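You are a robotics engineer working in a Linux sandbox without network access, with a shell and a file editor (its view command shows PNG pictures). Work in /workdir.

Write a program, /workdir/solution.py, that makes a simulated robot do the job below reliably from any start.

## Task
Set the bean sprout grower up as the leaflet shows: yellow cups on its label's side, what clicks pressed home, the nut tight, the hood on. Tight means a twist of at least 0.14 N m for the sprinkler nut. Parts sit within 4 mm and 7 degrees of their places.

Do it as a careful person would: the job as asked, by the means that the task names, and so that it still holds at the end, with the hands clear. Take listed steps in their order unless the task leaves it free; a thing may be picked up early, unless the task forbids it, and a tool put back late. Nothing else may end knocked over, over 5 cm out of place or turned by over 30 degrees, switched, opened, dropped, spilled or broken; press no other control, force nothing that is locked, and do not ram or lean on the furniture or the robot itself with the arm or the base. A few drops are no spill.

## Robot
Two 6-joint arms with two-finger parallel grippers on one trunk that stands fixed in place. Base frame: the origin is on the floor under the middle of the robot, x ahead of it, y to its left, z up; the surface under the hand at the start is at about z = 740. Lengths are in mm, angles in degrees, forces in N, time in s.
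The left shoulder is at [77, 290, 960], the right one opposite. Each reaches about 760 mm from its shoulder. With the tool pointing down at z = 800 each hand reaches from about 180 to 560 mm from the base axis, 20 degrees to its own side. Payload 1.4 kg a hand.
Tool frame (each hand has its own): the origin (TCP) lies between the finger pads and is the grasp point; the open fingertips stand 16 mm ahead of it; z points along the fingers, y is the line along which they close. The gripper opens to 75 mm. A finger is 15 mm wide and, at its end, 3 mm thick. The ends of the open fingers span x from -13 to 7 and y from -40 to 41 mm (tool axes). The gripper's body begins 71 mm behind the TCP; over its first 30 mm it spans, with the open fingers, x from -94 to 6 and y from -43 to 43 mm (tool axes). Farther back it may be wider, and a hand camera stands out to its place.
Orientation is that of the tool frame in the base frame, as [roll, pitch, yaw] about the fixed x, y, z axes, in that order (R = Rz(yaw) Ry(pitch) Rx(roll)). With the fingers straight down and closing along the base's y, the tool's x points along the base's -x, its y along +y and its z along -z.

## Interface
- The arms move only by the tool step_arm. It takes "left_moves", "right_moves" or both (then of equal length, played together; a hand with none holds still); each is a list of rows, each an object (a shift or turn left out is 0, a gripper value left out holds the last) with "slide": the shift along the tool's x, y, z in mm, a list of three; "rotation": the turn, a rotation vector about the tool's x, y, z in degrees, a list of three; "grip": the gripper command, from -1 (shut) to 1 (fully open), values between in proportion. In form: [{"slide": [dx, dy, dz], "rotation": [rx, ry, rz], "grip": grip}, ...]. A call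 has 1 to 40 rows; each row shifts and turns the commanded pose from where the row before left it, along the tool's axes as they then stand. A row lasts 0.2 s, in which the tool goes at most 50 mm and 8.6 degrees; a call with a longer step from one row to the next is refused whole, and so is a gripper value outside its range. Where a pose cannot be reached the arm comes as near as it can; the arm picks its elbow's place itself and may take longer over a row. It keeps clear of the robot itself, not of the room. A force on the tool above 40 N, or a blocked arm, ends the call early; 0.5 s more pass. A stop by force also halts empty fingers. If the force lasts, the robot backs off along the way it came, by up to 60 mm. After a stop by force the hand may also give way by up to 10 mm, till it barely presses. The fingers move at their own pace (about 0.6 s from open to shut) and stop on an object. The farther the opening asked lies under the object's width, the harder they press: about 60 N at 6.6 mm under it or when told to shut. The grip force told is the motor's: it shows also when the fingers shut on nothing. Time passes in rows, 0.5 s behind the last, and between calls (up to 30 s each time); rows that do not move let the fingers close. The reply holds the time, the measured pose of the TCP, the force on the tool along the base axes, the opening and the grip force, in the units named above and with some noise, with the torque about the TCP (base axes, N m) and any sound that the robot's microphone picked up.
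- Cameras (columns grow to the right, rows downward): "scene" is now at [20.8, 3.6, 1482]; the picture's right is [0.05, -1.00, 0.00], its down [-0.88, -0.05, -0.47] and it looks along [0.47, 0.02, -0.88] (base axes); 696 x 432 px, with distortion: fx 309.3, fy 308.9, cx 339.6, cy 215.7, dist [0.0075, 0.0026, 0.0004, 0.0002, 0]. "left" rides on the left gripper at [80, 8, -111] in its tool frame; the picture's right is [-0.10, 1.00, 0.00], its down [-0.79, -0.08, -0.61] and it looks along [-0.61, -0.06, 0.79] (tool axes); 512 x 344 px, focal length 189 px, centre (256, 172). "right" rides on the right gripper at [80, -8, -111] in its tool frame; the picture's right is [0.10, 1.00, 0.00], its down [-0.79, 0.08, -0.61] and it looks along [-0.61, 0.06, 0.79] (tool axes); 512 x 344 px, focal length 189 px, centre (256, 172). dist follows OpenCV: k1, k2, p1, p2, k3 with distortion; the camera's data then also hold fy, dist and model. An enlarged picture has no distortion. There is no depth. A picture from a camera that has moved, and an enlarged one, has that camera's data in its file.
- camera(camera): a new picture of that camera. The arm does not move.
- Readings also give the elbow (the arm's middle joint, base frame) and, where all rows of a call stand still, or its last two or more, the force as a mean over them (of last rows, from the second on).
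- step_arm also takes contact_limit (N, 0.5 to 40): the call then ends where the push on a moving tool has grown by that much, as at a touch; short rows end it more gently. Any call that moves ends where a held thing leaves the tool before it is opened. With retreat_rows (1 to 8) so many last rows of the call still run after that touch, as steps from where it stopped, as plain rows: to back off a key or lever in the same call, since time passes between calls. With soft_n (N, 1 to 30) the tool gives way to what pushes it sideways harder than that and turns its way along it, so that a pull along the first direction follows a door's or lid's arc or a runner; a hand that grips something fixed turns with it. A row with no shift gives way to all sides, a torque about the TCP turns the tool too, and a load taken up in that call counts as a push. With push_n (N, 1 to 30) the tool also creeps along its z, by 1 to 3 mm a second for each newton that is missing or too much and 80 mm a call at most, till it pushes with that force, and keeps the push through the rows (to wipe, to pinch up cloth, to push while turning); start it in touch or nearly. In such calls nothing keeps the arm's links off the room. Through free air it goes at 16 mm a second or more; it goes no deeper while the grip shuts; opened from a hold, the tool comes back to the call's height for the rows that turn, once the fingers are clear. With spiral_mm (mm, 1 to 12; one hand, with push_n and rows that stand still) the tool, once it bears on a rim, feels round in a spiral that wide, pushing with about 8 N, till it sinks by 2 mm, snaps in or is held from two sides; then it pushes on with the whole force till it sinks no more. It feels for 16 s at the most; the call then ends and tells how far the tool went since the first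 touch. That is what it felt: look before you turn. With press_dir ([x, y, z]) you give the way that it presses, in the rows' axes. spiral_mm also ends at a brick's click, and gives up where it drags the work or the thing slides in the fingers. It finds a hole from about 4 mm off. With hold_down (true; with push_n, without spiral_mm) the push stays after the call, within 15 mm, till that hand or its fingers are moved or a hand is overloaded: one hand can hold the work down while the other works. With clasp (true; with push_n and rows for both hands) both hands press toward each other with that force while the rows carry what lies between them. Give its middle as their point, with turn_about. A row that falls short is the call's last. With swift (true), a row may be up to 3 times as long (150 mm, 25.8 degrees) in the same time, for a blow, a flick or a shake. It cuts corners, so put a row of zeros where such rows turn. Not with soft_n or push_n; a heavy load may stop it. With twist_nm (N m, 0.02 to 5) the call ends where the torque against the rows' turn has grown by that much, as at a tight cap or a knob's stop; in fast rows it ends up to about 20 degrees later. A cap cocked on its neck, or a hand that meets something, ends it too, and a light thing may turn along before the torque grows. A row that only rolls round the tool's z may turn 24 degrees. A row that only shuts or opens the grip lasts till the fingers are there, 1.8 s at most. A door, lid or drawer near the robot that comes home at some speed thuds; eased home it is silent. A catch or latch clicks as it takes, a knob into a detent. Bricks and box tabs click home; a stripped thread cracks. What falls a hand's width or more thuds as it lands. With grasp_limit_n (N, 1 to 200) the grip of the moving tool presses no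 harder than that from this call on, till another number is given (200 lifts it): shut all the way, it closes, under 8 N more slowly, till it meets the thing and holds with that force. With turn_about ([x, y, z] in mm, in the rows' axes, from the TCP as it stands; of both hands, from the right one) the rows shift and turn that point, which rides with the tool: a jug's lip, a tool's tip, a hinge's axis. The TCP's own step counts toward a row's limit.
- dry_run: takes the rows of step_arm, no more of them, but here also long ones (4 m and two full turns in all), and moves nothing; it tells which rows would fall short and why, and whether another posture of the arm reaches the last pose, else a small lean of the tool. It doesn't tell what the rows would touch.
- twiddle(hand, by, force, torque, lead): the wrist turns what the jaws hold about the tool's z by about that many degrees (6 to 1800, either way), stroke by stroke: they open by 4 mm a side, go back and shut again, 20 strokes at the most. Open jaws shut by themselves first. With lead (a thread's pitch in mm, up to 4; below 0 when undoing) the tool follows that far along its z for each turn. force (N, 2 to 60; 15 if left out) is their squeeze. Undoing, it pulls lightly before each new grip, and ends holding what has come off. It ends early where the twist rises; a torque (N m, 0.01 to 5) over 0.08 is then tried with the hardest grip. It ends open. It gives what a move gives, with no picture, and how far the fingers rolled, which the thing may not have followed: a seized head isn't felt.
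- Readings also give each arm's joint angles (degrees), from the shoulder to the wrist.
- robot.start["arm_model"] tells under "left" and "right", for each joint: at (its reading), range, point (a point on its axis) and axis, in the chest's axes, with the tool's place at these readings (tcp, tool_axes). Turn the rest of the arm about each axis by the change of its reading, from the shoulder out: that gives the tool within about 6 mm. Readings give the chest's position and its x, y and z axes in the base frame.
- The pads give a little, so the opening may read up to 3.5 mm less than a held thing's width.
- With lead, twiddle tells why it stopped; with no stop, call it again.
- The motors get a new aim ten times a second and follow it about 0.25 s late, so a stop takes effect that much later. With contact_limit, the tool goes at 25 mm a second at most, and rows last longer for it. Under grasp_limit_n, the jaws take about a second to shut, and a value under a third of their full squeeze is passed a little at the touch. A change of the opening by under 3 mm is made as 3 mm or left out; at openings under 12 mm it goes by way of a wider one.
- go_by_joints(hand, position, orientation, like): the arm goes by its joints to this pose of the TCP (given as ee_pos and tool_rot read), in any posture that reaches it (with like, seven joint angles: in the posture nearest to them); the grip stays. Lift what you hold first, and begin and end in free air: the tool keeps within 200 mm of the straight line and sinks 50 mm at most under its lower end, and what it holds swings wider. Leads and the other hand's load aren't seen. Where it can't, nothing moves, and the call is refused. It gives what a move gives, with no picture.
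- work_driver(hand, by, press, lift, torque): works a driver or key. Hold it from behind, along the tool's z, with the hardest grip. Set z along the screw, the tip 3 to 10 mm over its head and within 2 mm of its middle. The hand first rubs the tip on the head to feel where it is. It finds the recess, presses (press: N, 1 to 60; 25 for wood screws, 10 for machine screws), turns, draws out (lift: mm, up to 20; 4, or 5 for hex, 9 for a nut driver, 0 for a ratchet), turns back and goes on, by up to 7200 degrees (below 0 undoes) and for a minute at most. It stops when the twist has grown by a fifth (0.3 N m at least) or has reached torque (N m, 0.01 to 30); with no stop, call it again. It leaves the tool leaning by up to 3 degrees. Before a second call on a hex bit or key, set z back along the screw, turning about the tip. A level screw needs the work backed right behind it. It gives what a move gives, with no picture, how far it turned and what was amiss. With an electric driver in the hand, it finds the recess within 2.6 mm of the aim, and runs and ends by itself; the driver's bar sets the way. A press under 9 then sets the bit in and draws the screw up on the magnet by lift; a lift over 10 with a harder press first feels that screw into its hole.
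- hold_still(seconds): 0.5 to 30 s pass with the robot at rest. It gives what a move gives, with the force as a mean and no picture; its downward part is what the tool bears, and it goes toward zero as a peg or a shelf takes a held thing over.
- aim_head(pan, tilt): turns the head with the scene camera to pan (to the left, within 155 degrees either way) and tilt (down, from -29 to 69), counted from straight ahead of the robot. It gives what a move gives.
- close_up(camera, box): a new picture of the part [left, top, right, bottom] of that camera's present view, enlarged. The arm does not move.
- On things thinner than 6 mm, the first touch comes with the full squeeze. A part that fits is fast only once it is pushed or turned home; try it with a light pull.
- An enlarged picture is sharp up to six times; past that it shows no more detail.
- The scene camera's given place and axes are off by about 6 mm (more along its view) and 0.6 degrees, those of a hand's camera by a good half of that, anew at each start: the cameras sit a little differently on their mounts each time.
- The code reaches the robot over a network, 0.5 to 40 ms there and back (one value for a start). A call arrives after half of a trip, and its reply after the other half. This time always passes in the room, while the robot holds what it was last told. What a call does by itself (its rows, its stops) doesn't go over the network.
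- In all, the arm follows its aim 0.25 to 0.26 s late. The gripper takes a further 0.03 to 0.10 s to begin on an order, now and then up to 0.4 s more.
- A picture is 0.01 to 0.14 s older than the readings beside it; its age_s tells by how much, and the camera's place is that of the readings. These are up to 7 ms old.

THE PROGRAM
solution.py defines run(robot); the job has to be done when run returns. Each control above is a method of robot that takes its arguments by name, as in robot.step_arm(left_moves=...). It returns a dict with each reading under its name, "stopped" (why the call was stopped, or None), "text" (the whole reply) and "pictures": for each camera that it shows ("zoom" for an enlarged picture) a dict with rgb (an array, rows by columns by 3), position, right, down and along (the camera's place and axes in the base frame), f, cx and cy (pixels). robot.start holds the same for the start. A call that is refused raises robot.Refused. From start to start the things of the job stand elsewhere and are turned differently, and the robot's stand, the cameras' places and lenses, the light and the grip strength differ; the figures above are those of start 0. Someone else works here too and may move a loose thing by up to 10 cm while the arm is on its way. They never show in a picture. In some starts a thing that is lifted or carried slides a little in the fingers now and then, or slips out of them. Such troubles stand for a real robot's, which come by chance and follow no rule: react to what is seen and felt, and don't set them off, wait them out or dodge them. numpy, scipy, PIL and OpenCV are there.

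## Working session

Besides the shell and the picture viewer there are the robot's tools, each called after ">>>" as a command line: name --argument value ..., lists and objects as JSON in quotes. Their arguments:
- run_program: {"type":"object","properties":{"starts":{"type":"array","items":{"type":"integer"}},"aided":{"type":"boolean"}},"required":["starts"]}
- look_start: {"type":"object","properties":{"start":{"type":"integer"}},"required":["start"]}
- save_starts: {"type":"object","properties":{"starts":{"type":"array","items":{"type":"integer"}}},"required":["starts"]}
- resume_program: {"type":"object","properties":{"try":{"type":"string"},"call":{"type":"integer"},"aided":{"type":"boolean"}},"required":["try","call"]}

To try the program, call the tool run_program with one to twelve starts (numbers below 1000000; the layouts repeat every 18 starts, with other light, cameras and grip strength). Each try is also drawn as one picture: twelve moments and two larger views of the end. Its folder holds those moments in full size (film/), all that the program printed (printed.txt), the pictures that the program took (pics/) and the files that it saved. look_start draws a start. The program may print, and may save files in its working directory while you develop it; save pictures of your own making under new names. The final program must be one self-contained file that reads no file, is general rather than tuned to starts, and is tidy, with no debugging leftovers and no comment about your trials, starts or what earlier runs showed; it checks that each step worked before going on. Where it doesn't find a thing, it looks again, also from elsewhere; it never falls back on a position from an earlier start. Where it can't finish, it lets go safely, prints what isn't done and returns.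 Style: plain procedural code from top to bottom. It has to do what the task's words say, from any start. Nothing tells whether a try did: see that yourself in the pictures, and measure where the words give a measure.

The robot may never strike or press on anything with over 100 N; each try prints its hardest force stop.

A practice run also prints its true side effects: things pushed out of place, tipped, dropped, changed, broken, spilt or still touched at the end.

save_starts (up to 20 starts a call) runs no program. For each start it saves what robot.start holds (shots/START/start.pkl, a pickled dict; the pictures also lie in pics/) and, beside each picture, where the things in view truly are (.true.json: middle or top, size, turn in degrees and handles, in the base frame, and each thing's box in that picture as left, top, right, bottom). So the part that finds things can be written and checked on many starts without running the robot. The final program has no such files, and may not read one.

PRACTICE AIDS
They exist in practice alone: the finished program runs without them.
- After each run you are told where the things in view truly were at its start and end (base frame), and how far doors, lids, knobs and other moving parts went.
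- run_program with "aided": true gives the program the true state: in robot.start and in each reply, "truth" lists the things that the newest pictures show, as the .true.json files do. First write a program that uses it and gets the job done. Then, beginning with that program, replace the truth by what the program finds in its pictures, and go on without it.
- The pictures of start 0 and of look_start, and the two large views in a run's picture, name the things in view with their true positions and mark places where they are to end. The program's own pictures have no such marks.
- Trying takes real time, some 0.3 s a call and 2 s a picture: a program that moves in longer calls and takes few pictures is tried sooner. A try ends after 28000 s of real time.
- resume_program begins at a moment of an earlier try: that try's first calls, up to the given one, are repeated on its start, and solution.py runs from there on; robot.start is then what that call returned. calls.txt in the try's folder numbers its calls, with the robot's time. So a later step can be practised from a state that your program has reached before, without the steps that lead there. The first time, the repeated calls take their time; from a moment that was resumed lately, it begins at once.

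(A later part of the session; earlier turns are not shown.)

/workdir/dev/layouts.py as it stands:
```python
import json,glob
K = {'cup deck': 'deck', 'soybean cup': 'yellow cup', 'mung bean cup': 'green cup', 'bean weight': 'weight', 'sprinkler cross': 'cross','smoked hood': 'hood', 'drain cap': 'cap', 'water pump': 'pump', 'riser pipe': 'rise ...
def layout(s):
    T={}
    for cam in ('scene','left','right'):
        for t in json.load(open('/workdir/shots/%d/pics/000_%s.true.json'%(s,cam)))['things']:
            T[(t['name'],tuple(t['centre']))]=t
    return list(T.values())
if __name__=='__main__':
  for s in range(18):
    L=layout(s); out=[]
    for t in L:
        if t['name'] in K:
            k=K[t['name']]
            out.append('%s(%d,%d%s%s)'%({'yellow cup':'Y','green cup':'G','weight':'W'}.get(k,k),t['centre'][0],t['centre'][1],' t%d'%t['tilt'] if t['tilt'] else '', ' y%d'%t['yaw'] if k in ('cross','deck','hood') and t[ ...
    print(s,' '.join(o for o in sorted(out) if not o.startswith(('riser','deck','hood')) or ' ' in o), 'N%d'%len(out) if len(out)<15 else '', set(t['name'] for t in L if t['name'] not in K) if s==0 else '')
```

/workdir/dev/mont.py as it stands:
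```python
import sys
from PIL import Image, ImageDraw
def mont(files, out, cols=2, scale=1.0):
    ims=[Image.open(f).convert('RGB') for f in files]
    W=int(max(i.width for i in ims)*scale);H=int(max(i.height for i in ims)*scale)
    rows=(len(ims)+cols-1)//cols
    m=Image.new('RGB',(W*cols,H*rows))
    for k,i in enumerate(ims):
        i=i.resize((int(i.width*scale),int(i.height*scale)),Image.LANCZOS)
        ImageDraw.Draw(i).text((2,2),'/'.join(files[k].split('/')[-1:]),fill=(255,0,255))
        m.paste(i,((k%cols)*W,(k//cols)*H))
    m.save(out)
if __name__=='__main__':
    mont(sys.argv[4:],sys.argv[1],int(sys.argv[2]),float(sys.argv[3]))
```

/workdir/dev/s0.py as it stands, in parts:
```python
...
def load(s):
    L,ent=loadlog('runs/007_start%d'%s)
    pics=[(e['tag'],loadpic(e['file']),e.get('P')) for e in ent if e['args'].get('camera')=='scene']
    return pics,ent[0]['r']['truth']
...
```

```bash
cd /workdir; cat src/6_survey.py; ls runs | tail -30
```

```text
# ---------------------------------------------------------------- finding the things

TABLE, BOARD = 740.0, 749.0
# hue, saturation and brightness (the grey board's is 1), each from and to
COLOURS = {'yellow': (32, 58, 0.42, 1, 0.35, 9), 'green': (75, 145, 0.3, 1, 0.15, 9), 'blue': (200, 240, 0.33, 1, 0.2, 9),
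           'red': (-18, 9, 0.42, 1, 0.3, 9), 'orange': (14, 32, 0.5, 1, 0.7, 9), 'white': (10, 72, 0.05, 0.28, 0.8, 9),
           'black': (-60, 300, 0, 0.3, 0, 0.5), 'brown': (0, 40, 0.15, 1, 0.15, 9), 'ground': (-60, 300, 0, 0.25, 0.5, 9)}
# name: colour, number, and about the area that it shows (square mm)
KIT = {'tank': ('brown', 1, 36000), 'hood': ('brown', 1, 40000), 'deck': ('white', 1, 15000), 'green cup': ('green', 2, 3600),
       'yellow cup': ('yellow', 2, 3400), 'cross': ('blue', 1, 2000), 'riser': ('blue', 1, 950), 'weight': ('white', 4, 1400),
       'pump': ('black', 1, 2100), 'nut': ('orange', 1, 750), 'cap': ('red', 1, 520)}


def add(name, pose):
    kind = name.split()[-1]
    key = next(key for key in (name + "'" * n for n in range(99)) if key not in THINGS)
    THINGS[key] = dict(name=name, kind=kind, pose=pose, solids=SOLIDS[kind], fitted=False)
    return THINGS[key]


def named(name):
    return [t for t in THINGS.values() if t['name'] == name]


def forget(thing):
    del THINGS[next(key for key, t in THINGS.items() if t is thing)]


def half_height(kind):
    return max(solid[3] for solid in SOLIDS[kind]) / 2


def centre(thing):
    return apply(thing['pose'], [0, 0, half_height(thing['kind'])])


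def tilt(T):
    return np.degrees(np.arccos(np.clip(T[..., 2, 2], -1, 1)))


def levelled(T, z):
    return frame([T[0, 3], T[1, 3], z], turn(2, heading(T)))


def lattice(xs, ys, zs):
    return np.stack(np.meshgrid(xs, ys, zs, indexing='ij'), -1).reshape(-1, 3).astype(float)


def sample(view, image, points):
    """The image's values where the points show, and which of them are in the picture."""
    seen = apply(inv(view['pose']), points)
    uv = pixels(view, seen).round().astype(int)
    inside = np.clip(uv, 0, view['size'] - 1)
    return image[inside[..., 1], inside[..., 0]], (uv == inside).all(-1) & (seen[..., 2] > 20)


def in_sight(eye, points, things):
    """Which points have a free line to the eye."""
    along = points[:, None] + np.arange(8, 330, 9)[:, None] * unit(eye - points)[:, None]
    free = gaps(frame(along.reshape(-1, 3)), np.zeros((1, 4)), things).min(1, initial=9) > 0
    return free.reshape(len(points), -1).all(1)


def grey_of(view):
    """The colour that the board has in a wide view."""
    tones, inside = sample(view, view['tone'], apply(THINGS['board']['pose'], lattice(range(-160, 161, 10), range(-400, 401, 10), 0)))
    tones = tones[inside] if inside.sum() > 50 else view['tone'].reshape(-1, 3)
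    hues = tones / tones.sum(1, keepdims=True)
    return np.median(tones[np.argsort(np.abs(hues - 1 / 3).sum(1) + (tones.mean(1) < 70))[:len(tones) // 2]], 0)


def painted(view, colour):
    hsv = cv2.cvtColor(np.float32((view['tone'] - 14) / (view['grey'] - 14)), cv2.COLOR_RGB2HSV)
    hsv[..., 0] = (hsv[..., 0] + 60) % 360 - 60
    return ((hsv >= COLOURS[colour][::2]) & (hsv <= COLOURS[colour][1::2])).all(2).astype(np.uint8)


def silhouette(view, faces):
    seen, mask = apply(inv(view['pose']), faces).reshape(-1, 3), np.zeros(view['size'][::-1], np.uint8)
    if seen[:, 2].min() > 10:
        cv2.fillConvexPoly(mask, cv2.convexHull(pixels(view, seen).round().astype(np.int32)), 1)
    return cv2.dilate(mask, np.ones((5, 5), np.uint8)) > 0


def halves(board):
    return [scene_view(apply(board, oblong(200, 340, 0, (20, y))), 0) for y in (280, -280)]


def find_board(view):
    """Find the grey board by its border on the greener table, and set the scene camera level on it."""
    spots, greenness = lattice(range(280, 660, 6), range(-260, 261, 6), BOARD), np.log(view['tone']) @ [-0.5, 1, -0.5]
    options = []
    for R in turn(2, np.arange(-15, 16, 3)):
        inner, outer = (sample(view, greenness, spots[:, None] + oblong(170 + d, 410 + d, 0, per_side=24) @ R.T)[0] for d in (-9, 9))
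        step = np.clip(outer - inner, -0.1, 0.1).mean(1)
        options.append((step.max(), frame(spots[step.argmax()], R)))
    T, SCENE['pose'] = max(options, key=lambda option: option[0])[1], view['pose']
    T, score, _ = refine(halves(T), SHAPES['board'], T, [20, 20, 8, 1, 1, 2], faces_of([THINGS['robot']]),
                         (10, 10, 8, 6, 4, 3, 2, 2), count=600)
    show('board', view, [(SHAPES['board'], T)], None, score, T[:3, 3], rotvec(T[:3, :3]))  #D
    if score < 0.15:
        raise Trouble('the board is not seen')
    eye = view['pose'][:3, 3]
    fix = frame(eye, rotmat(np.degrees(np.cross(T[:3, 2], UP)))) @ frame(-eye)
    fix = shifted(fix, (BOARD - (fix @ T)[2, 3]) * UP)
    add('board', levelled(fix @ T, BOARD))
    SCENE['pose'] = view['pose'] = fix @ view['pose']


def sweep(view, shape, height, turns, count=3):
    """The likeliest poses of a large thing that stands on a level, by its edges."""
    spots, scores, C = lattice(range(230, 860, 8), range(-700, 701, 8), height), [], inv(view['pose'])
    for R in turns:
        points, directions = edge_points(view, shape, frame([500, 0, height], R), count=70, margin=999)
        seen = np.float32(apply(C, spots))[:, None] + np.float32(points @ R.T @ C[:3, :3].T)
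        along = np.float32(directions @ R.T @ C[:3, :3].T)
        tangent = along[:, :2] * seen[..., 2:] - seen[..., :2] * along[:, 2:]
        way = np.round(np.arctan2(tangent[..., 0], -tangent[..., 1]) * 12 / np.pi).astype(int) % 12
        at = np.clip(pixels(view, seen) + 1.5, 0, view['size'] + 1).astype(int)
        scores.append(edge_maps(view, 3)[way, at[..., 1], at[..., 0]].mean(1))
    best, which = np.max(scores, 0), np.argmax(scores, 0)
    for _ in range(count):
        k = best.argmax()
        yield frame(spots[k], turns[which[k]])
        best[np.linalg.norm(spots - spots[k], axis=1) < 40] = -9


def patches(view, name):
    """Where patches of a part's colour lie that may be that part, each with a rank (low is likely)."""
    colour, _, area = KIT[name]
    mask, known, around = painted(view, colour), False, painted(view, 'ground')
    for thing in THINGS.values():
        if thing['kind'] in SHAPES and thing['kind'] != 'board':
            hull = silhouette(view, faces_of([thing]))
            known = known | hull
            if thing['name'] not in KIT or KIT[thing['name']][0] == colour:
                mask[hull] = 0
    _, _, boxes, middles = cv2.connectedComponentsWithStats(cv2.morphologyEx(mask, cv2.MORPH_OPEN, np.ones((2, 2))))
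    found, eye = [], view['pose'][:3, 3]
    for (left, top, wide, high, size), (u, v) in zip(boxes[1:], middles[1:]):
        ray = view['pose'][:3, :3] @ np.r_[([u, v] - view['centre']) / view['f'], 1]
        depth = (BOARD + 0.9 * half_height(name.split()[-1]) - eye[2]) / min(ray[2], -0.05)
        point, share, pad = eye + depth * ray, size * (depth / view['f']) ** 2 / area, int(25 * view['f'] / depth)
        if 0.04 < share < 4 and 140 < point[0] < 900 and abs(point[1]) < 850:
            ground = around[max(top - pad, 0):top + high + pad, max(left - pad, 0):left + wide + pad].mean()
            found.append((abs(np.log(share)) + known[int(v), int(u)] + 8 * max(0.3 - ground, 0), point))
    return found


def resting(kind, T, eye):
    """Slide a pose to where the part lies on something: seen from afar, along the line of sight to the
    farthest such place in view; seen from close by, straight up or down."""
    middle, things = apply(T, [0, 0, half_height(kind)]), [t for t in THINGS.values() if t['kind'] not in ('robot', 'hood')]
    far = np.linalg.norm(middle - eye) > 500
    shifts = np.arange(-220, 90, 0.7)[:, None] * unit(middle - eye) if far else np.arange(-40, 25, 0.5)[:, None] * -UP
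    supports = [t for t in things if t['fitted'] or t['kind'] in ('table', 'board', 'deck')]
    free = gaps(shifted(T, shifts), part_balls(kind), supports).min(1) > -0.3
    shifts = shifts[:-1][free[:-1] & ~free[1:] & (middle[2] + shifts[:-1, 2] > TABLE)]
    if len(shifts) == 0:
        return shifted(T, 999 * UP)
    shown = shifts[in_sight(eye, middle + shifts + 6 * UP, supports)]
    return shifted(T, shown[-1] if len(shown) else shifts[-1])


def standing_out(view, name, shape, T, blockers):
    """How much more of a part's colour the view shows on the shape than round it."""
    faces, mask = apply(inv(view['pose']) @ T, shape['faces']), painted(view, KIT[name][0])
    middles = faces.mean(1)
    area = np.maximum(-(np.cross(faces[:, 1] - faces[:, 0], faces[:, 2] - faces[:, 0]) * middles).sum(1), 0)
    middles = middles[np.searchsorted(np.cumsum(area), (np.arange(80) + 0.5) / 80 * area.sum())]
    middles = middles[~hidden(middles, apply(inv(view['pose']), blockers))]
    if len(middles) == 0:
        return 0.0
    middle = faces.mean((0, 1))
    around = middle + ring(np.linalg.norm(faces - middle, axis=2).max() + 6, 0, 40)
    on, beside = (sample(view, mask, apply(view['pose'], points))[0].mean() for points in (middles, around))
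    return on - beside


def identify(view, name, middle, reach, blockers, yaws=None):
    """Fit a part near a point, upright or else lying any way. Gives its pose and how sure that is."""
    kind, eye, found = name.split()[-1], view['pose'][:3, 3], []
    down = frame([0, 0, -half_height(kind)])
    shape, repeat = moved(SHAPES[kind], down), 36 if kind == 'nut' else PARTS[kind]['repeat']
    standing = join(shape, moved(SHAPES['holder'], down)) if kind == 'riser' else shape
    upright = turn(2, np.arange(0, repeat, 9) if yaws is None else yaws)
    leaning = rotmat(np.random.default_rng(0).normal(size=(50, 3)) * [16, 16, 0]) @ turn(2, 37 * np.arange(50))
    tumbled = Rotation.random(260 if repeat == 90 else 130, random_state=0).as_matrix()
    enough = 0.55 if kind in ('hood', 'deck', 'riser') else 0.92 if kind == 'cap' else 0.75
    depth = 0.03 * np.linalg.norm(middle - eye) + 8

    def drawn(form, T, blockers, margin):
        return len(np.unique(pixels(view, apply(inv(view['pose']) @ T, edge_points(view, form, T, blockers, 900, margin)[0])) // 4, axis=0))

    for form, turns, slant in ((standing, upright, 0.3), (shape, leaning, 8), (shape, tumbled, 12)):
        for T, score, _ in fits(view, form, frame(middle, turns), reach, [depth] * 3 + [slant, slant, 6], blockers, 2 + len(turns) // 12):
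            length = drawn(form, T, blockers, -3)
            raw = score; sup = weakest_support(view, form, T, blockers); col = standing_out(view, name, shape, T, blockers)  #D
            score = min(score, 1.6 * weakest_support(view, form, T, blockers))
            score *= 1 if kind == 'hood' else np.clip(standing_out(view, name, shape, T, blockers) / 0.3, 0, 1)
            score *= min(length / (0.65 * drawn(form, T, None, 999) + 10), 1)
            found.append((score * length ** 0.5 * (1 - slant / 120), score, T))
            DEV[id(T)] = 'raw %.2f sup %.2f col %.2f' % (raw, sup, col)  #D
        _, score, T = max(found, key=lambda fit: fit[0])
        if score > enough:
            break
    why = DEV[id(T)]; [DEV.pop(id(f[2]), 0) for f in found]  #D
    if kind == 'cross' and tilt(T) > 90:
        T = T @ frame(R=turn(0, 180))
    T = (levelled(T, T[2, 3]) if tilt(T) < 6 else T) @ down
    rest = resting(kind, T, eye)
    furniture = [t for t in THINGS.values() if t['kind'] in ('robot', 'basket', 'leaflet')]
    if (rest[2, 3] > 900 or np.linalg.norm(rest[:3, 3] - T[:3, 3]) > 1.5 * depth
            or gaps(rest[None], part_balls(kind), furniture).min() < -15):
        why += ' IMPLAUSIBLE %.2f' % score  #D
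        score = 0
    show(kind, view, [(SHAPES[kind], rest)], blockers, score, rest[:3, 3], 'tilt %.0f' % tilt(T), 'depth %.1f' % (T[2, 3] - rest[2, 3]), why)  #D
    return T if kind == 'cross' and T[2, 3] > rest[2, 3] else rest, score - 0.2 * (kind == 'cap')


def look_for(name, views, look, least):
    """Enlarge the likeliest patches in the views, until all parts of this name are found or no patch is left."""
    tried, radius = [], 8 + np.sqrt(KIT[name][2])
    while name in missing() and len(tried) < 3 + 2 * KIT[name][1]:
        ranked = sorted((patch for view in views for patch in patches(view, name)), key=lambda patch: patch[0])
        points = [point for _, point in ranked if all(np.linalg.norm(point - other) > 12 for other in tried)]
        if not points:
            return
        tried.append(points[0])
        view, blockers = look(points[0][None], 18 + radius)
        view['grey'] = views[0]['grey']
        T, score = identify(view, name, points[0], 8 + 0.4 * radius, blockers)
        if score > least and all(np.linalg.norm(T[:3, 3] - other['pose'][:3, 3]) > 15 for other in named(name)):
            add(name, T)


def scene_look(points, margin):
    """An enlarged scene picture, and what may hide things in it; the edge of the robot's body is given some room."""
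    return scene_view(points, margin), np.concatenate([faces_of(THINGS.values()), SHAPES['robot']['faces'] + [14, 0, 0]])


def find_tank(view):
    """Find the empty tank. Its white spigot tells on which side the label is."""
    for guess in sweep(view, SHAPES['tank'], BOARD, turn(2, np.arange(0, 90, 6)), 4):
        near, blockers = scene_look(apply(guess, oblong(92, 92, 40)), 45)
        T, score, _ = locate(near, SHAPES['tank'], [guess], 16, [8, 8, 1, 0.1, 0.1, 3], blockers)
        show('tank', near, [(SHAPES['tank'], T)], blockers, score, T[:3, 3], heading(T))  #D
        if score > 0.4:
            spigots = [sample(near, near['tone'], apply(T @ Q, ring(2, 16, 8, (0, -48))))[0].mean() for Q in QUARTERS]
            SCENE['tank'] = levelled(T @ QUARTERS[np.argmax(spigots)], BOARD)
            add('tank', SCENE['tank'])['fitted'] = True
            return
    raise Trouble('the tank is not seen')


def follow_tank(view):
    """Find the tank again with all that is in it: it stands loose and may have been moved."""
    shape, blockers = shape_of(fitted()), faces_of([t for t in THINGS.values() if not t['fitted']])
    best, best_score = None, 0.25
    for guess in [SCENE['tank'], *sweep(view, shape, BOARD, turn(2, heading(SCENE['tank']) + np.arange(-42, 43, 6)))]:
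        near = scene_view(apply(guess, np.vstack([oblong(92, 92, 0), oblong(92, 92, 100)])), 30)
        T, score, _ = locate(near, shape, [guess], 16, [8, 8, 1, 0.1, 0.1, 3], blockers)
        show('retank', near, [(shape, T)], blockers, score, (inv(SCENE['tank']) @ T)[:3, 3], heading(T) - heading(SCENE['tank']))  #D
        if score > best_score:
            best, best_score = levelled(T, BOARD), score + 0.05
        if score > 0.42:
            break
    if best is None:
        raise Trouble('the tank is not seen')
    SCENE['tank'] = best
    move_along(fitted(), best)


def missing():
    return [name for name, (_, number, _) in KIT.items() if len(named(name)) < number]


def find_furniture(view):
    for kind, turns in (('basket', turn(2, np.arange(0, 180, 6))), ('leaflet', turn(2, np.arange(-30, 31, 3)) @ turn(1, 29.5))):
        found = [refine([view], SHAPES[kind], T, [8, 8, 2, 0.3, 0.3, 2], None, (5, 4, 3, 2)) for T in sweep(view, SHAPES[kind], TABLE, turns)]
        T, score, _ = max(found, key=lambda fit: fit[1])
        show(kind, view, [(SHAPES[kind], T)], None, score)  #D
        if score > 0.35:
            add(kind, T)


def look_around():
    """Take a new scene picture and find the tank in it; the first time also all that stands fixed."""
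    view = SCENE['lens'] = make_view(SCENE['robot'].camera(camera='scene')['pictures']['scene'], SCENE.get('pose'))
    if 'board' not in THINGS:
        find_board(view)
        find_furniture(view)
    view['grey'] = grey_of(view)
    if 'tank' in THINGS:
        follow_tank(view)
    else:
        find_tank(view)


def survey(names, least):
    """Find the missing parts of these names with the scene camera."""
    view = SCENE['lens']
    for name in [name for name in missing() if name in names and name in ('hood', 'deck')]:
        for guess in sweep(view, SHAPES[name], BOARD, turn(2, np.arange(0, 90, 6))):
            middle = apply(guess, [0, 0, half_height(name)])
            near, blockers = scene_look(middle[None], 150)
            T, score = identify(dict(near, grey=view['grey']), name, middle, 16, blockers, [heading(guess)])
            if score > least:
                add(name, T)
                break
    views = [dict(half, grey=view['grey']) for half in halves(THINGS['board']['pose'])]
    for name in names:
        look_for(name, views, scene_look, least)
    for name, stand in (('riser', 'holder'), ('cross', 'peg')):
        for thing in named(name):
            if stand not in THINGS and tilt(thing['pose']) < 6 and thing['pose'][2, 3] < BOARD + 14:
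                add(stand, levelled(thing['pose'], BOARD))


def search(name, least):
    """Take a hand's camera to where it sees what the scene camera does not, and then over all the rest."""
    things = [t for t in THINGS.values() if t['kind'] not in ('table', 'board')]
    spots = apply(THINGS['board']['pose'], lattice(range(-195, 200, 30), range(-540, 601, 30), 14))
    spots = spots[gaps(frame(spots), np.zeros((1, 4)), things).min(1) > 0]
    worth = np.where(in_sight(SCENE['pose'][:3, 3], spots, things), 0.03, 1) * (1 + 2 * (np.abs(spots - spots.mean(0))[:, 1] < 450))
    hints = [point for rank, point in patches(SCENE['lens'], name) if rank < 2.5]
    spots, worth, options = np.vstack([spots, *hints]), np.r_[worth, [40] * len(hints)], []
    for arm in ARMS.values():
        points = lattice(range(270, 600, 80), SIDE[arm['hand']] * np.arange(0, 600, 110), 950)
        out = points - shoulder(arm['hand'])
        poses = np.concatenate([tool_pose(points, np.degrees(np.arctan2(out[:, 1], out[:, 0])) + swing, -5) for swing in (-50, 0, 50)])
        for T in poses[(joints(arm, poses)[1] > 8) & (gaps(poses, hand_balls(arm['hand'], 75), things).min(1) > 35)]:
            eye = T @ arm['mount']
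            seen = apply(inv(eye), spots)
            shown = (np.abs(seen[:, :2]) < seen[:, 2:] * [1.15, 0.75]).all(1) & (np.linalg.norm(seen, axis=1) < 400)
            shown[shown] = in_sight(eye[:3, 3], spots[shown], things) & ~hidden(seen[shown], apply(inv(arm['mount']), fingers(75, 4)['faces']))
            options.append((arm, T, shown))
    for _ in range(6):
        if name not in missing():
            return
        arm, T, shown = max(options, key=lambda option: worth[option[2]].sum())
        note('search', missing(), arm['hand'], T[:3, 3], heading(T), worth[shown].sum(), worth.sum())  #D
        worth[shown] *= 0.02
        park_others(arm)
        travel(arm, T, 75, 35)
        view = hand_view(arm, tool(arm)[None, :3, 3], 999)
        view['grey'] = grey_of(view)
        look_for(name, [view], lambda points, margin: (hand_view(arm, points, margin), screens(arm)), least)


040_start32
040_start33
040_start34
040_start35
041_start37
041_start39
041_start41
041_start42
041_start43
041_start44
041_start46
041_start47
041_start48
041_start51
041_start52
041_start53
042_start44
043_start44
044_start54
044_start56
044_start57
044_start60
044_start62
044_start63
044_start64
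044_start66
044_start67
044_start69
044_start70
044_start71
```

```bash
cd /workdir; grep -n "move\|plan\|TROUBLE\|stock" runs/044_start56/trace.txt | tail -30 | cut -c1-420; ls runs/044_start56 | grep -v "^v"
```

```text
754:[654 1095s] stock missing [] tank [431, 42, 774] 0; hood [427, -180, 813] 0; green cup [471, 3, 809] 0; green cup' [472, 84, 809] 0; yellow cup [390, 3, 809] 0; yellow cup' [392, 82, 809] 0; cross [250, -310, 759] 0; riser [430, 42, 829] 0; weight [389, 84, 839] 0; weight' [470, 81, 839] 0; weight'' [468, 2, 839] 0; pump [432, 42, 771] 0; nut [441, -311, 757] 0; cap [430, -6, 766] 0; deck [430, 42, 804] 0; weight
755:[654 1095s] plan left weight cost inf lean 35 [186.12 103.6  775.06]
756:[654 1095s] move left weight inf None None
757:[654 1095s] move right weight inf None None
758:[654 1095s] TROUBLE no hand can take the weight
763:[664 1110s] stock missing [] tank [431, 42, 774] 0; hood [427, -180, 813] 0; green cup [471, 3, 809] 0; green cup' [472, 84, 809] 0; yellow cup [390, 3, 809] 0; yellow cup' [392, 82, 809] 0; cross [250, -310, 759] 0; riser [430, 42, 829] 0; weight [389, 84, 839] 0; weight' [470, 81, 839] 0; weight'' [468, 2, 839] 0; pump [432, 42, 771] 0; nut [441, -311, 757] 0; cap [430, -6, 766] 0; deck [430, 42, 804] 0; weight
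764:[664 1110s] plan left weight cost inf lean 35 [186.09 103.58 775.17]
765:[664 1110s] move left weight inf None None
766:[664 1110s] move right weight inf None None
767:[664 1110s] TROUBLE no hand can take the weight
772:[674 1126s] stock missing [] tank [431, 42, 774] 0; hood [427, -180, 813] 0; green cup [471, 3, 809] 0; green cup' [472, 84, 809] 0; yellow cup [390, 3, 809] 0; yellow cup' [392, 82, 809] 0; cross [250, -310, 759] 0; riser [430, 42, 829] 0; weight [389, 84, 839] 0; weight' [470, 81, 839] 0; weight'' [468, 2, 839] 0; pump [432, 42, 771] 0; nut [441, -311, 757] 0; cap [430, -6, 766] 0; deck [430, 42, 804] 0; weight
773:[674 1126s] plan left weight cost inf lean 35 [186.13 103.6  775.03]
774:[674 1126s] move left weight inf None None
775:[674 1126s] move right weight inf None None
776:[674 1126s] TROUBLE no hand can take the weight
781:[684 1141s] stock missing [] tank [431, 42, 774] 0; hood [427, -180, 813] 0; green cup [471, 3, 809] 0; green cup' [472, 84, 809] 0; yellow cup [390, 3, 809] 0; yellow cup' [391, 82, 809] 0; cross [250, -310, 759] 0; riser [430, 42, 829] 0; weight [389, 84, 839] 0; weight' [469, 81, 839] 0; weight'' [467, 2, 839] 0; pump [431, 42, 771] 0; nut [441, -311, 757] 0; cap [430, -6, 766] 0; deck [430, 42, 804] 0; weight
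782:[684 1141s] plan left weight cost inf lean 35 [186.1  103.59 775.13]
783:[684 1141s] move left weight inf None None
784:[684 1141s] move right weight inf None None
785:[684 1141s] TROUBLE no hand can take the weight
790:[694 1156s] stock missing [] tank [431, 42, 774] 0; hood [427, -180, 813] 0; green cup [471, 3, 809] 0; green cup' [472, 84, 809] 0; yellow cup [390, 3, 809] 0; yellow cup' [392, 82, 809] 0; cross [250, -310, 759] 0; riser [430, 42, 829] 0; weight [389, 84, 839] 0; weight' [470, 81, 839] 0; weight'' [468, 2, 839] 0; pump [432, 42, 771] 0; nut [441, -311, 757] 0; cap [430, -6, 766] 0; deck [430, 42, 804] 0; weight
791:[694 1156s] plan left weight cost inf lean 35 [186.08 103.56 775.31]
792:[694 1156s] move left weight inf None None
793:[694 1156s] move right weight inf None None
794:[694 1156s] TROUBLE no hand can take the weight
799:[704 1172s] stock missing [] tank [431, 42, 774] 0; hood [427, -180, 813] 0; green cup [471, 3, 809] 0; green cup' [472, 84, 809] 0; yellow cup [390, 3, 809] 0; yellow cup' [392, 82, 809] 0; cross [250, -310, 759] 0; riser [430, 42, 829] 0; weight [389, 84, 839] 0; weight' [470, 81, 839] 0; weight'' [468, 2, 839] 0; pump [432, 42, 771] 0; nut [441, -311, 757] 0; cap [430, -6, 766] 0; deck [430, 42, 804] 0; weight
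800:[704 1172s] plan left weight cost inf lean 35 [186.12 103.6  775.06]
801:[704 1172s] move left weight inf None None
802:[704 1172s] move right weight inf None None
803:[704 1172s] TROUBLE no hand can take the weight
calls.txt
film
film.png
fits.pkl
lag.txt
pics
printed.txt
solution.py
state_0118_drain_cap.pkl
state_0150_pump.pkl
state_0267_deck.pkl
state_0307_riser.pkl
state_0340_far_left_cup.pkl
state_0376_far_right_cup.pkl
state_0402_near_left_cup.pkl
state_0438_near_right_cup.pkl
state_0485_far_left_weight.pkl
state_0533_far_right_weight.pkl
state_0567_near_left_weight.pkl
trace.txt
```

```bash
cd /workdir; grep -n "weight " runs/044_start56/trace.txt | grep -v stock | grep -E "v[0-9]+ weight" | cut -c1-220 | head -20; grep -n "weight " runs/044_start57/trace.txt | grep -v stock | grep -E "v[0-9]+ weight" | cut -c1-220 | head -20; ls shots; python3 - <<'E'
import json,glob
for s in (2,3,20,21):
    for f in glob.glob('shots/%d/pics/*scene*.true.json'%s):
        d=json.load(open(f))
        d = d if isinstance(d,list) else d.get('things',d)
        for t in d:
            if 'weight' in t['name']: print(s,t)
E
```

```text
16:[22 12s] v013 weight 0.76 [206.86  35.26 750.32] tilt 0 depth -6.3 raw 0.82 sup 0.77 col 0.85
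17:[23 12s] v014 weight 0.68 [ 204.97 -117.91  749.91] tilt 0 depth -6.2 raw 0.86 sup 0.85 col 0.78
18:[24 12s] v015 weight 0.67 [254.7  -29.87 749.78] tilt 0 depth -4.2 raw 0.67 sup 0.62 col 0.80
19:[25 12s] v016 weight 0.58 [190.2  102.15 777.56] tilt 162 depth -36.7 raw 0.94 sup 0.94 col 0.77
684:[576 955s] v230 weight 0.07 [ 292.41 -167.39  760.51] tilt 32 depth 2.4 raw 0.07 sup 0.06 col 0.44
685:[577 955s] v231 weight 0.52 [187.92 102.   777.08] tilt 162 depth -36.0 raw 0.95 sup 0.94 col 0.67
693:[586 970s] v233 weight 0.52 [187.78 101.89 777.69] tilt 162 depth -36.7 raw 0.95 sup 0.94 col 0.68
701:[595 981s] v235 weight 0.06 [ 271.   -195.46  760.43] tilt 32 depth 8.1 raw 0.06 sup 0.07 col 0.53
702:[596 981s] v236 weight 0.52 [187.85 101.91 777.4 ] tilt 162 depth -36.0 raw 0.95 sup 0.94 col 0.73
710:[605 996s] v238 weight 0.05 [ 298.72 -175.96  760.  ] tilt 30 depth -3.4 raw 0.07 sup 0.06 col 0.23
711:[606 996s] v239 weight 0.50 [189.12 102.37 771.76] tilt 162 depth -21.8 raw 0.94 sup 0.93 col 0.74
719:[615 1011s] v241 weight 0.04 [ 296.25 -198.45  750.28] tilt 0 depth 17.6 raw 0.06 sup 0.06 col 0.21
720:[616 1011s] v242 weight 0.45 [194.17 105.8  749.4 ] tilt 13 depth -10.3 raw 0.93 sup 0.70 col 0.73
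721:[617 1011s] v243 weight 0.00 [428.92 141.44 800.88] tilt 0 depth -52.3 raw 0.08 sup 0.08 col -0.28 IMPLAUSIBLE 0.00
722:[618 1011s] v244 weight 0.00 [ 540.33 -260.25  750.11] tilt 0 depth -16.6 raw 0.10 sup 0.06 col -0.07
723:[619 1011s] v245 weight 0.23 [464.65 -89.73 770.98] tilt 78 depth 17.1 raw 0.24 sup 0.14 col 0.32
724:[620 1011s] v246 weight 0.02 [567.83 811.96 761.87] tilt 119 depth 0.3 raw 0.27 sup 0.15 col 0.03
725:[621 1011s] v247 weight 0.27 [ 328.41 -238.04  768.69] tilt 64 depth 7.2 raw 0.30 sup 0.17 col 0.35
726:[622 1011s] v248 weight 0.00 [338.99 127.17 801.13] tilt 0 depth -62.2 raw 0.13 sup 0.08 col -0.17 IMPLAUSIBLE 0.00
727:[623 1011s] v249 weight 0.14 [352.87 -93.56 771.62] tilt 86 depth 6.8 raw 0.27 sup 0.21 col 0.15
16:[22 12s] v013 weight 0.07 [294.64 530.32 746.24] tilt 15 depth 14.5 raw 0.26 sup 0.18 col 0.12
17:[23 12s] v014 weight 0.71 [205.69 152.84 749.89] tilt 0 depth -6.8 raw 0.83 sup 0.76 col 0.71
18:[24 12s] v015 weight 0.74 [249.26  81.66 749.97] tilt 0 depth -5.5 raw 0.74 sup 0.63 col 0.79
19:[25 12s] v016 weight 0.70 [248.99   4.67 750.19] tilt 0 depth -6.2 raw 0.70 sup 0.63 col 0.73
20:[26 12s] v017 weight 0.42 [182.6  -77.9  778.05] tilt 163 depth -25.3 raw 0.96 sup 0.94 col 0.75
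21:[27 12s] v018 weight 0.07 [ 156.35 -559.07  761.33] tilt 84 depth -3.4 raw 0.14 sup 0.04 col 0.39
22:[28 12s] v019 weight 0.07 [ 308.79 -143.04  757.13] tilt 21 depth 22.9 raw 0.10 sup 0.04 col 0.31
23:[29 12s] v020 weight 0.00 [ 576.36 -327.03  756.72] tilt 48 depth 5.1 raw 0.22 sup 0.03 col 0.03
24:[30 12s] v021 weight 0.23 [391.44 400.7  772.36] tilt 122 depth 26.3 raw 0.34 sup 0.14 col 0.34
25:[31 12s] v022 weight 0.03 [309.73 651.4  753.45] tilt 36 depth 16.7 raw 0.21 sup 0.19 col 0.05
26:[32 12s] v023 weight 0.46 [317.18   7.22 793.95] tilt 56 depth -24.5 raw 0.48 sup 0.49 col 0.51
392:[323 512s] v146 weight 0.06 [ 150.21 -546.85  762.48] tilt 102 depth 13.1 raw 0.11 sup 0.06 col 0.19
393:[324 512s] v147 weight 0.78 [249.3   81.72 750.23] tilt 0 depth -6.2 raw 0.78 sup 0.68 col 0.78
394:[325 512s] v148 weight 0.74 [249.15   4.66 749.73] tilt 0 depth -5.5 raw 0.74 sup 0.66 col 0.62
395:[326 512s] v149 weight 0.70 [205.65 152.79 750.18] tilt 0 depth -7.5 raw 0.82 sup 0.76 col 0.76
396:[327 512s] v150 weight 0.38 [181.69 -78.16 778.28] tilt 166 depth -14.5 raw 0.93 sup 0.90 col 1.00
397:[328 512s] v151 weight 0.10 [389.3  373.73 755.73] tilt 17 depth -15.5 raw 0.19 sup 0.10 col 0.20
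398:[329 512s] v152 weight 0.00 [ 560.28 -312.1   740.73] tilt 0 depth 38.3 raw 0.17 sup 0.09 col -0.05
399:[330 512s] v153 weight 0.09 [ 315.91 -108.57  756.  ] tilt 18 depth 1.1 raw 0.11 sup 0.09 col 0.26
400:[331 512s] v154 weight 0.06 [160.13 516.56 761.92] tilt 103 depth -3.6 raw 0.35 sup 0.08 col 0.17
0
1
10
11
12
13
14
15
16
17
2
3
4
5
6
7
8
9
2 {'name': 'bean weight', 'centre': [190.0, 109.0, 762.0], 'size': [46.0, 46.0, 31.0], 'yaw': -10.0, 'tilt': 20, 'foot_top_z': [738.0, 785.0], 'box': [308, 256, 326, 268]}
2 {'name': 'bean weight', 'centre': [207.0, -115.0, 764.0], 'size': [46.0, 46.0, 31.0], 'yaw': 30.0, 'tilt': 0, 'foot_top_z': [749.0, 780.0], 'box': [395, 266, 414, 283]}
2 {'name': 'bean weight', 'centre': [206.0, 38.0, 764.0], 'size': [46.0, 46.0, 31.0], 'yaw': -160.0, 'tilt': 0, 'foot_top_z': [749.0, 780.0], 'box': [336, 256, 353, 272]}
2 {'name': 'bean weight', 'centre': [255.0, -26.0, 764.0], 'size': [46.0, 46.0, 31.0], 'yaw': -90.0, 'tilt': 0, 'foot_top_z': [749.0, 780.0], 'box': [363, 242, 381, 259]}
3 {'name': 'bean weight', 'centre': [211.0, 149.0, 764.0], 'size': [46.0, 46.0, 31.0], 'yaw': 101.0, 'tilt': 0, 'foot_top_z': [749.0, 780.0], 'box': [297, 239, 314, 255]}
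3 {'name': 'bean weight', 'centre': [255.0, 78.0, 764.0], 'size': [46.0, 46.0, 31.0], 'yaw': -90.0, 'tilt': 0, 'foot_top_z': [749.0, 780.0], 'box': [326, 229, 342, 246]}
3 {'name': 'bean weight', 'centre': [255.0, 1.0, 764.0], 'size': [46.0, 46.0, 31.0], 'yaw': -90.0, 'tilt': 0, 'foot_top_z': [749.0, 780.0], 'box': [353, 235, 369, 251]}
3 {'name': 'bean weight', 'centre': [191.0, -84.0, 762.0], 'size': [46.0, 46.0, 31.0], 'yaw': -148.0, 'tilt': 22, 'foot_top_z': [736.0, 788.0], 'box': [380, 263, 398, 275]}
```

```bash
cd /workdir; python3 dev/mont.py /tmp/m.png 2 0.7 runs/044_start56/v231_weight.jpg runs/044_start56/v242_weight.jpg runs/044_start57/v017_weight.jpg runs/044_start57/v150_weight.jpg; grep -n "plan\|move\|TROUBLE" runs/044_start57/trace.txt | tail -22 | cut -c1-200; sed -n 720,760p runs/044_start56/trace.txt | cut -c1-170
```

```text
702:[617 1195s] move right weight inf None None
703:[617 1195s] TROUBLE no hand can take the weight
722:[640 1249s] plan left weight cost inf lean 35 [187.74 -81.14 748.13]
723:[640 1249s] move left weight inf None None
724:[640 1249s] move right weight inf None None
725:[640 1249s] TROUBLE no hand can take the weight
761:[680 1321s] plan left weight cost inf lean 35 [ 357.8 -280.4  780.4]
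762:[680 1321s] move left weight inf None None
763:[680 1321s] move right weight inf None None
764:[680 1321s] TROUBLE no hand can take the weight
784:[704 1396s] plan left weight cost inf lean 35 [187.99 -81.82 748.45]
785:[704 1396s] move left weight inf None None
786:[704 1396s] move right weight inf None None
787:[704 1396s] TROUBLE no hand can take the weight
807:[728 1458s] plan left weight cost inf lean 35 [187.67 -81.71 748.16]
808:[728 1458s] move left weight inf None None
809:[728 1458s] move right weight inf None None
810:[728 1458s] TROUBLE no hand can take the weight
830:[752 1519s] plan left weight cost inf lean 35 [188.41 -81.41 748.79]
831:[752 1519s] move left weight inf None None
832:[752 1519s] move right weight inf None None
833:[752 1519s] TROUBLE no hand can take the weight
[616 1011s] v242 weight 0.45 [194.17 105.8  749.4 ] tilt 13 depth -10.3 raw 0.93 sup 0.70 col 0.73
[617 1011s] v243 weight 0.00 [428.92 141.44 800.88] tilt 0 depth -52.3 raw 0.08 sup 0.08 col -0.28 IMPLAUSIBLE 0.00
[618 1011s] v244 weight 0.00 [ 540.33 -260.25  750.11] tilt 0 depth -16.6 raw 0.10 sup 0.06 col -0.07
[619 1011s] v245 weight 0.23 [464.65 -89.73 770.98] tilt 78 depth 17.1 raw 0.24 sup 0.14 col 0.32
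[620 1011s] v246 weight 0.02 [567.83 811.96 761.87] tilt 119 depth 0.3 raw 0.27 sup 0.15 col 0.03
[621 1011s] v247 weight 0.27 [ 328.41 -238.04  768.69] tilt 64 depth 7.2 raw 0.30 sup 0.17 col 0.35
[622 1011s] v248 weight 0.00 [338.99 127.17 801.13] tilt 0 depth -62.2 raw 0.13 sup 0.08 col -0.17 IMPLAUSIBLE 0.00
[623 1011s] v249 weight 0.14 [352.87 -93.56 771.62] tilt 86 depth 6.8 raw 0.27 sup 0.21 col 0.15
[624 1011s] v250 weight 0.28 [412.93 407.58 758.49] tilt 24 depth 2.1 raw 0.28 sup 0.18 col 0.53
[625 1011s] v251 weight 0.00 [ 158.47 -557.35  761.93] tilt 93 depth 19.7 raw 0.18 sup 0.05 col 0.01
[625 1011s] search ['weight'] right [ 350. -220.  950.] -114.58607502078561 203.26000000000002 669.23
[625 1011s] travel right [ 350. -220.  950.] len 294 lack 0.0
[628 1056s] v252 weight 0.52 [190.21  99.7  747.09] tilt 19 depth 0.7 raw 0.69 sup 0.65 col 0.92
[628 1056s] stock missing [] tank [431, 42, 774] 0; hood [427, -180, 813] 0; green cup [471, 3, 809] 0; green cup' [472, 84, 809] 0; yellow cup [390, 3, 809] 0; yellow cu
[628 1056s] plan left weight cost inf lean 35 [190.21  99.7  747.09]
[628 1056s] move left weight 74 (np.int64(-45), -10, np.int64(-35), 9, np.float64(56.215560245051876)) [333.36 272.23 782.48]
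[628 1056s] move right weight 72 (np.int64(-45), -10, np.int64(-35), 9, np.float64(54.38874633614083)) [ 271.   -453.91  773.48]
[628 1056s] travel right [204.92  98.56 811.84] len 399 lack 0.0
[630 1067s] v253 sight 0.74 [2.63 3.74 3.71] [ 0.49 -0.02 -3.66] [3.83 3.67 4.47 4.03 4.03 2.05]
[630 1067s] chi 3.4
[631 1069s] miss [-2.99 -2.44  4.9 ]
[632 1071s] miss [ 0.16 -2.56  1.09]
[633 1071s] v254 near 0.69 [-0.35  1.21  1.35] [-1.01 -2.98 -4.73]
[634 1072s] miss [-1.04  0.65  0.43]
[635 1073s] width 16.8
[637 1075s] v255 load 0.69 [-0.37  0.04  1.38] [-0.11  0.1   0.5 ] [0.13 0.07 0.2  0.99 0.16 0.98] 16.8 28.0
[637 1075s] travel right [ 271.15 -454.71  795.54] len 803 lack 16.3
[637 1075s] TROUBLE no free way for the right arm
[637 1075s] ===== near right weight
[642 1080s] travel right [186.05 103.18 800.43] len 12 lack 0.0
[647 1088s] travel right [ 230. -480. 1020.] len 639 lack 0.0
[650 1095s] v256 retank 0.50 [-0.05  0.04  0.04] -0.04829513351945536
[653 1095s] v257 weight 0.06 [ 307.45 -191.68  757.47] tilt 20 depth 14.4 raw 0.11 sup 0.05 col 0.20
[654 1095s] v258 weight 0.49 [186.12 103.6  775.06] tilt 162 depth -32.7 raw 0.94 sup 0.94 col 0.61
[654 1095s] stock missing [] tank [431, 42, 774] 0; hood [427, -180, 813] 0; green cup [471, 3, 809] 0; green cup' [472, 84, 809] 0; yellow cup [390, 3, 809] 0; yellow cu
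[654 1095s] plan left weight cost inf lean 35 [186.12 103.6  775.06]
[654 1095s] move left weight inf None None
[654 1095s] move right weight inf None None
[654 1095s] TROUBLE no hand can take the weight
[654 1095s] ===== near right weight
[660 1110s] v259 retank 0.50 [0.13 0.02 0.03] -0.06554406002983282
```

View /tmp/m.png

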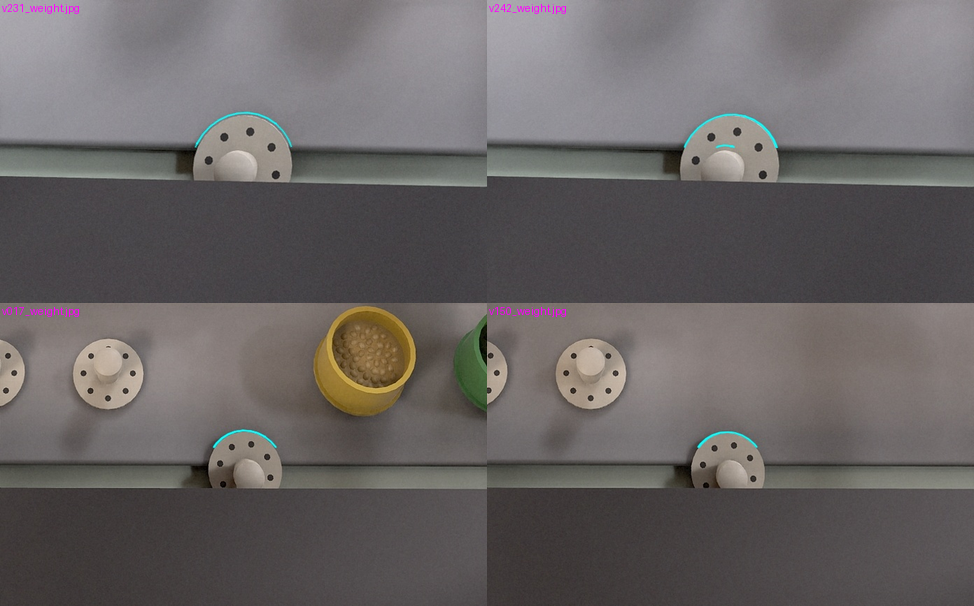

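>>> save_starts --starts '[56,57,20,21,39]'

```text
shots/56: start.pkl, pics/000_scene.true.json, pics/000_right.true.json, pics/000_left.true.json
shots/57: start.pkl, pics/000_scene.true.json, pics/000_right.true.json, pics/000_left.true.json
shots/20: start.pkl, pics/000_scene.true.json, pics/000_right.true.json, pics/000_left.true.json
shots/21: start.pkl, pics/000_scene.true.json, pics/000_right.true.json, pics/000_left.true.json
shots/39: start.pkl, pics/000_scene.true.json, pics/000_right.true.json, pics/000_left.true.json
```

```bash
cd /workdir; cat dev/plan.py | head -70; cat dev/env.py | head -40; grep -E "v[0-9]+ weight 0.[4-9]" runs/044_start57/trace.txt | tail -8 | cut -c1-150
```

```text
# offline planning test: python3 dev/plan.py [pSEED] [v] layouts...
import sys,time
sys.path.insert(0,'/workdir/dev')
for f in ('1_kin','2_vis','3_parts','4_arm','5_look','6_survey','7_job'): exec(open('/workdir/src/%s.py'%f).read())
from layouts import layout,K
np.set_printoptions(precision=1,suppress=True,linewidth=200)
VERB='v' in sys.argv; DEV={}; OUT=[]
SEED=[int(a[1:]) for a in sys.argv[1:] if a[0]=='p']
def note(*a):
    if VERB and a[0] in ('grip','move','strokes') or a[0]=='travel' and float(a[-1].split()[-1])>8: print('    ',*a)
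def glide(arm,path,rest=2,width=None,free=True,push=0):
    arm['q']=path[-1]
    if width is not None: arm['width']=width
def sample(view,image,points): return np.ones(points.shape[:-1]),None
def painted(view,c): return None
def set_fingers(arm,w,s=200): arm['width']=w
def press(*a): pass
def forget(thing):
    T=thing['pose']
    if tilt(T)<30: thing['pose']=levelled(T,T[2,3]+3)
    thing['pose']=shifted(thing['pose'],(( BOARD if (np.abs(apply(inv(THINGS['board']['pose']),T[:3,3])[:2])<[170,410]).all() else TABLE)+2-outline(thing)[:,2].min())*UP)
    OUT.append('RESTAGE %s->%s t%.0f'%(thing['name'],centre(thing)[:2].round(),tilt(thing['pose'])))
def take(arm,thing,grip):
    part=PARTS[thing['kind']]; width=min(part['width']+SPARE,75); T=thing['pose']
    park_others(arm); travel(arm,T@grip@frame([0,0,-40]),width); straight(arm,T@grip)
    arm['held'],arm['grip'],arm['taken'],arm['width']=thing,grip,tool(arm),part['width']
    straight(arm,shifted(tool(arm),(part['free']+8)*UP)); return True
def build(s,rng=None):
    THINGS.clear(); L=layout(s); SCENE['lens']=None
    add('robot',frame()); add('table',frame([500,0,TABLE]))
    B=[t for t in L if t['name']=='riser pipe'][0]['centre']; B=np.array([B[0]-30,B[1]-362,749])
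    add('board',frame(B)); add('basket',frame([B[0]+220,B[1]+550,740]));add('leaflet',frame([B[0]+LEAF[0],B[1]+LEAF[1],740],turn(1,29.5)))
    SCENE['tank']=frame(B+[60,0,0]); add('tank',SCENE['tank'])['fitted']=True
    for t in L:
        if t['name'] in K:
            n=K[t['name']]; k=n.split()[-1]; c=np.array(t['centre']); R=turn(2,t['yaw'])
            if t['tilt']:
                d=c[:2]-B[:2]; e=np.abs(d)-[170,410]; a=(0 if d[0]>0 else 180) if e[0]>e[1] else (90 if d[1]>0 else -90)
                if t['tilt']>60: a=t['yaw']
                R=turn(2,a)@turn(1,t['tilt'])@turn(2,t['yaw'])
            th=add(n,frame(c,R)@frame([0,0,-half_height(k)]))
            if k=='riser': add('holder',levelled(th['pose'],BOARD))
            if k=='cross': add('peg',levelled(th['pose'],BOARD))
    for h in SIDE:
        q=inverse(h,tool_pose([315,110*SIDE[h],975],0,0))[0]
        ARMS[h]=dict(hand=h,q=q,aim=q,width=75,held=None,grip=None,astray=False,tried=[],sag=np.zeros(6),bias=np.zeros(9) if rng is None else rng.normal(size=9)*[.6,.6,.6,1.5,1.5,2.5,2,2,2],mount=frame([80,8*SIDE[h],-111]))
LEAF=(200,0)
def job(s,rng=None):
    build(s,rng); done={'tank':THINGS['tank']}; OUT.clear()
    for step,(name,base,at) in STEPS.items():
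        kind=name.split()[-1]; rise=HOOD_RISE if kind=='hood' else PARTS[kind]['entry']+22
        for k in range(4):
          try:
            loose=[t for t in named(name) if not t['fitted']]; seat=done[base]['pose']@frame(at)
            cost,grip,yaw,arm,thing=share_out(loose,[done[b]['pose']@frame(a) for o,(p_,b,a) in STEPS.items() if p_==name and o not in done])
            if not np.isfinite(cost): restage(loose); continue
            if cost>400: OUT.append('%s cost %.0f'%(step,cost))
            take(arm,thing,grip); seat=seat@frame(R=turn(2,yaw))
            travel(arm,seat@frame([0,0,rise])@grip,margin=30 if kind=='hood' else 22); straight(arm,seat@grip); let_go(arm)
            thing.update(pose=done[base]['pose']@frame(at),fitted=True); done[step]=thing
            if kind=='nut':
                a,lean,first,length=choose_stroke(); ys=np.arange(first-length,first,3)
                q=joints(a,frame(thing['pose'][:3,3])@grip_pose('nut',ys,lean+0*ys))[0]
                OUT.append('stroke %s lean %d len %d q3min %.0f'%(a['hand'],lean,length,q[:,2].min()))
            break
          except Trouble as e:
            OUT.append('%s TROUBLE %s'%(step,e)); break
        if step not in done: OUT.append('FAILED '+step); break
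    print(s,'; '.join(OUT),flush=True)
if __name__=='__main__':
import sys
for f in ('src/1_kin.py','src/2_vis.py','src/3_parts.py','dev/tools.py'):
    s=open('/workdir/'+f).read()
    if f.endswith('2_vis.py'): s=s.replace("    return points[keep], unit(step[keep])","    view['dbg']=index[keep],share[keep]\n    return points[keep], unit(step[keep])")
    exec(s)
[593 1125s] v300 weight 0.71 [186.63 -82.79 748.68] tilt 21 depth 2.0 raw 0.71 sup 0.68 col 0.75
[617 1195s] v313 weight 0.79 [187.45 -81.61 748.  ] tilt 20 depth -5.5 raw 0.79 sup 0.76 col 0.31
[640 1249s] v326 weight 0.79 [187.74 -81.14 748.13] tilt 20 depth -5.5 raw 0.79 sup 0.77 col 0.35
[650 1259s] v329 weight 0.40 [181.17 -77.68 778.  ] tilt 158 depth -9.7 raw 0.93 sup 0.87 col 1.00
[680 1321s] v353 weight 0.48 [ 357.8 -280.4  780.4] tilt 160 depth -15.9 raw 0.57 sup 0.36 col 0.42
[704 1396s] v367 weight 0.71 [187.99 -81.82 748.45] tilt 21 depth 0.0 raw 0.71 sup 0.60 col 0.54
[728 1458s] v381 weight 0.79 [187.67 -81.71 748.16] tilt 20 depth -6.0 raw 0.79 sup 0.77 col 0.38
[752 1519s] v395 weight 0.71 [188.41 -81.41 748.79] tilt 21 depth 0.0 raw 0.71 sup 0.60 col 0.46
```

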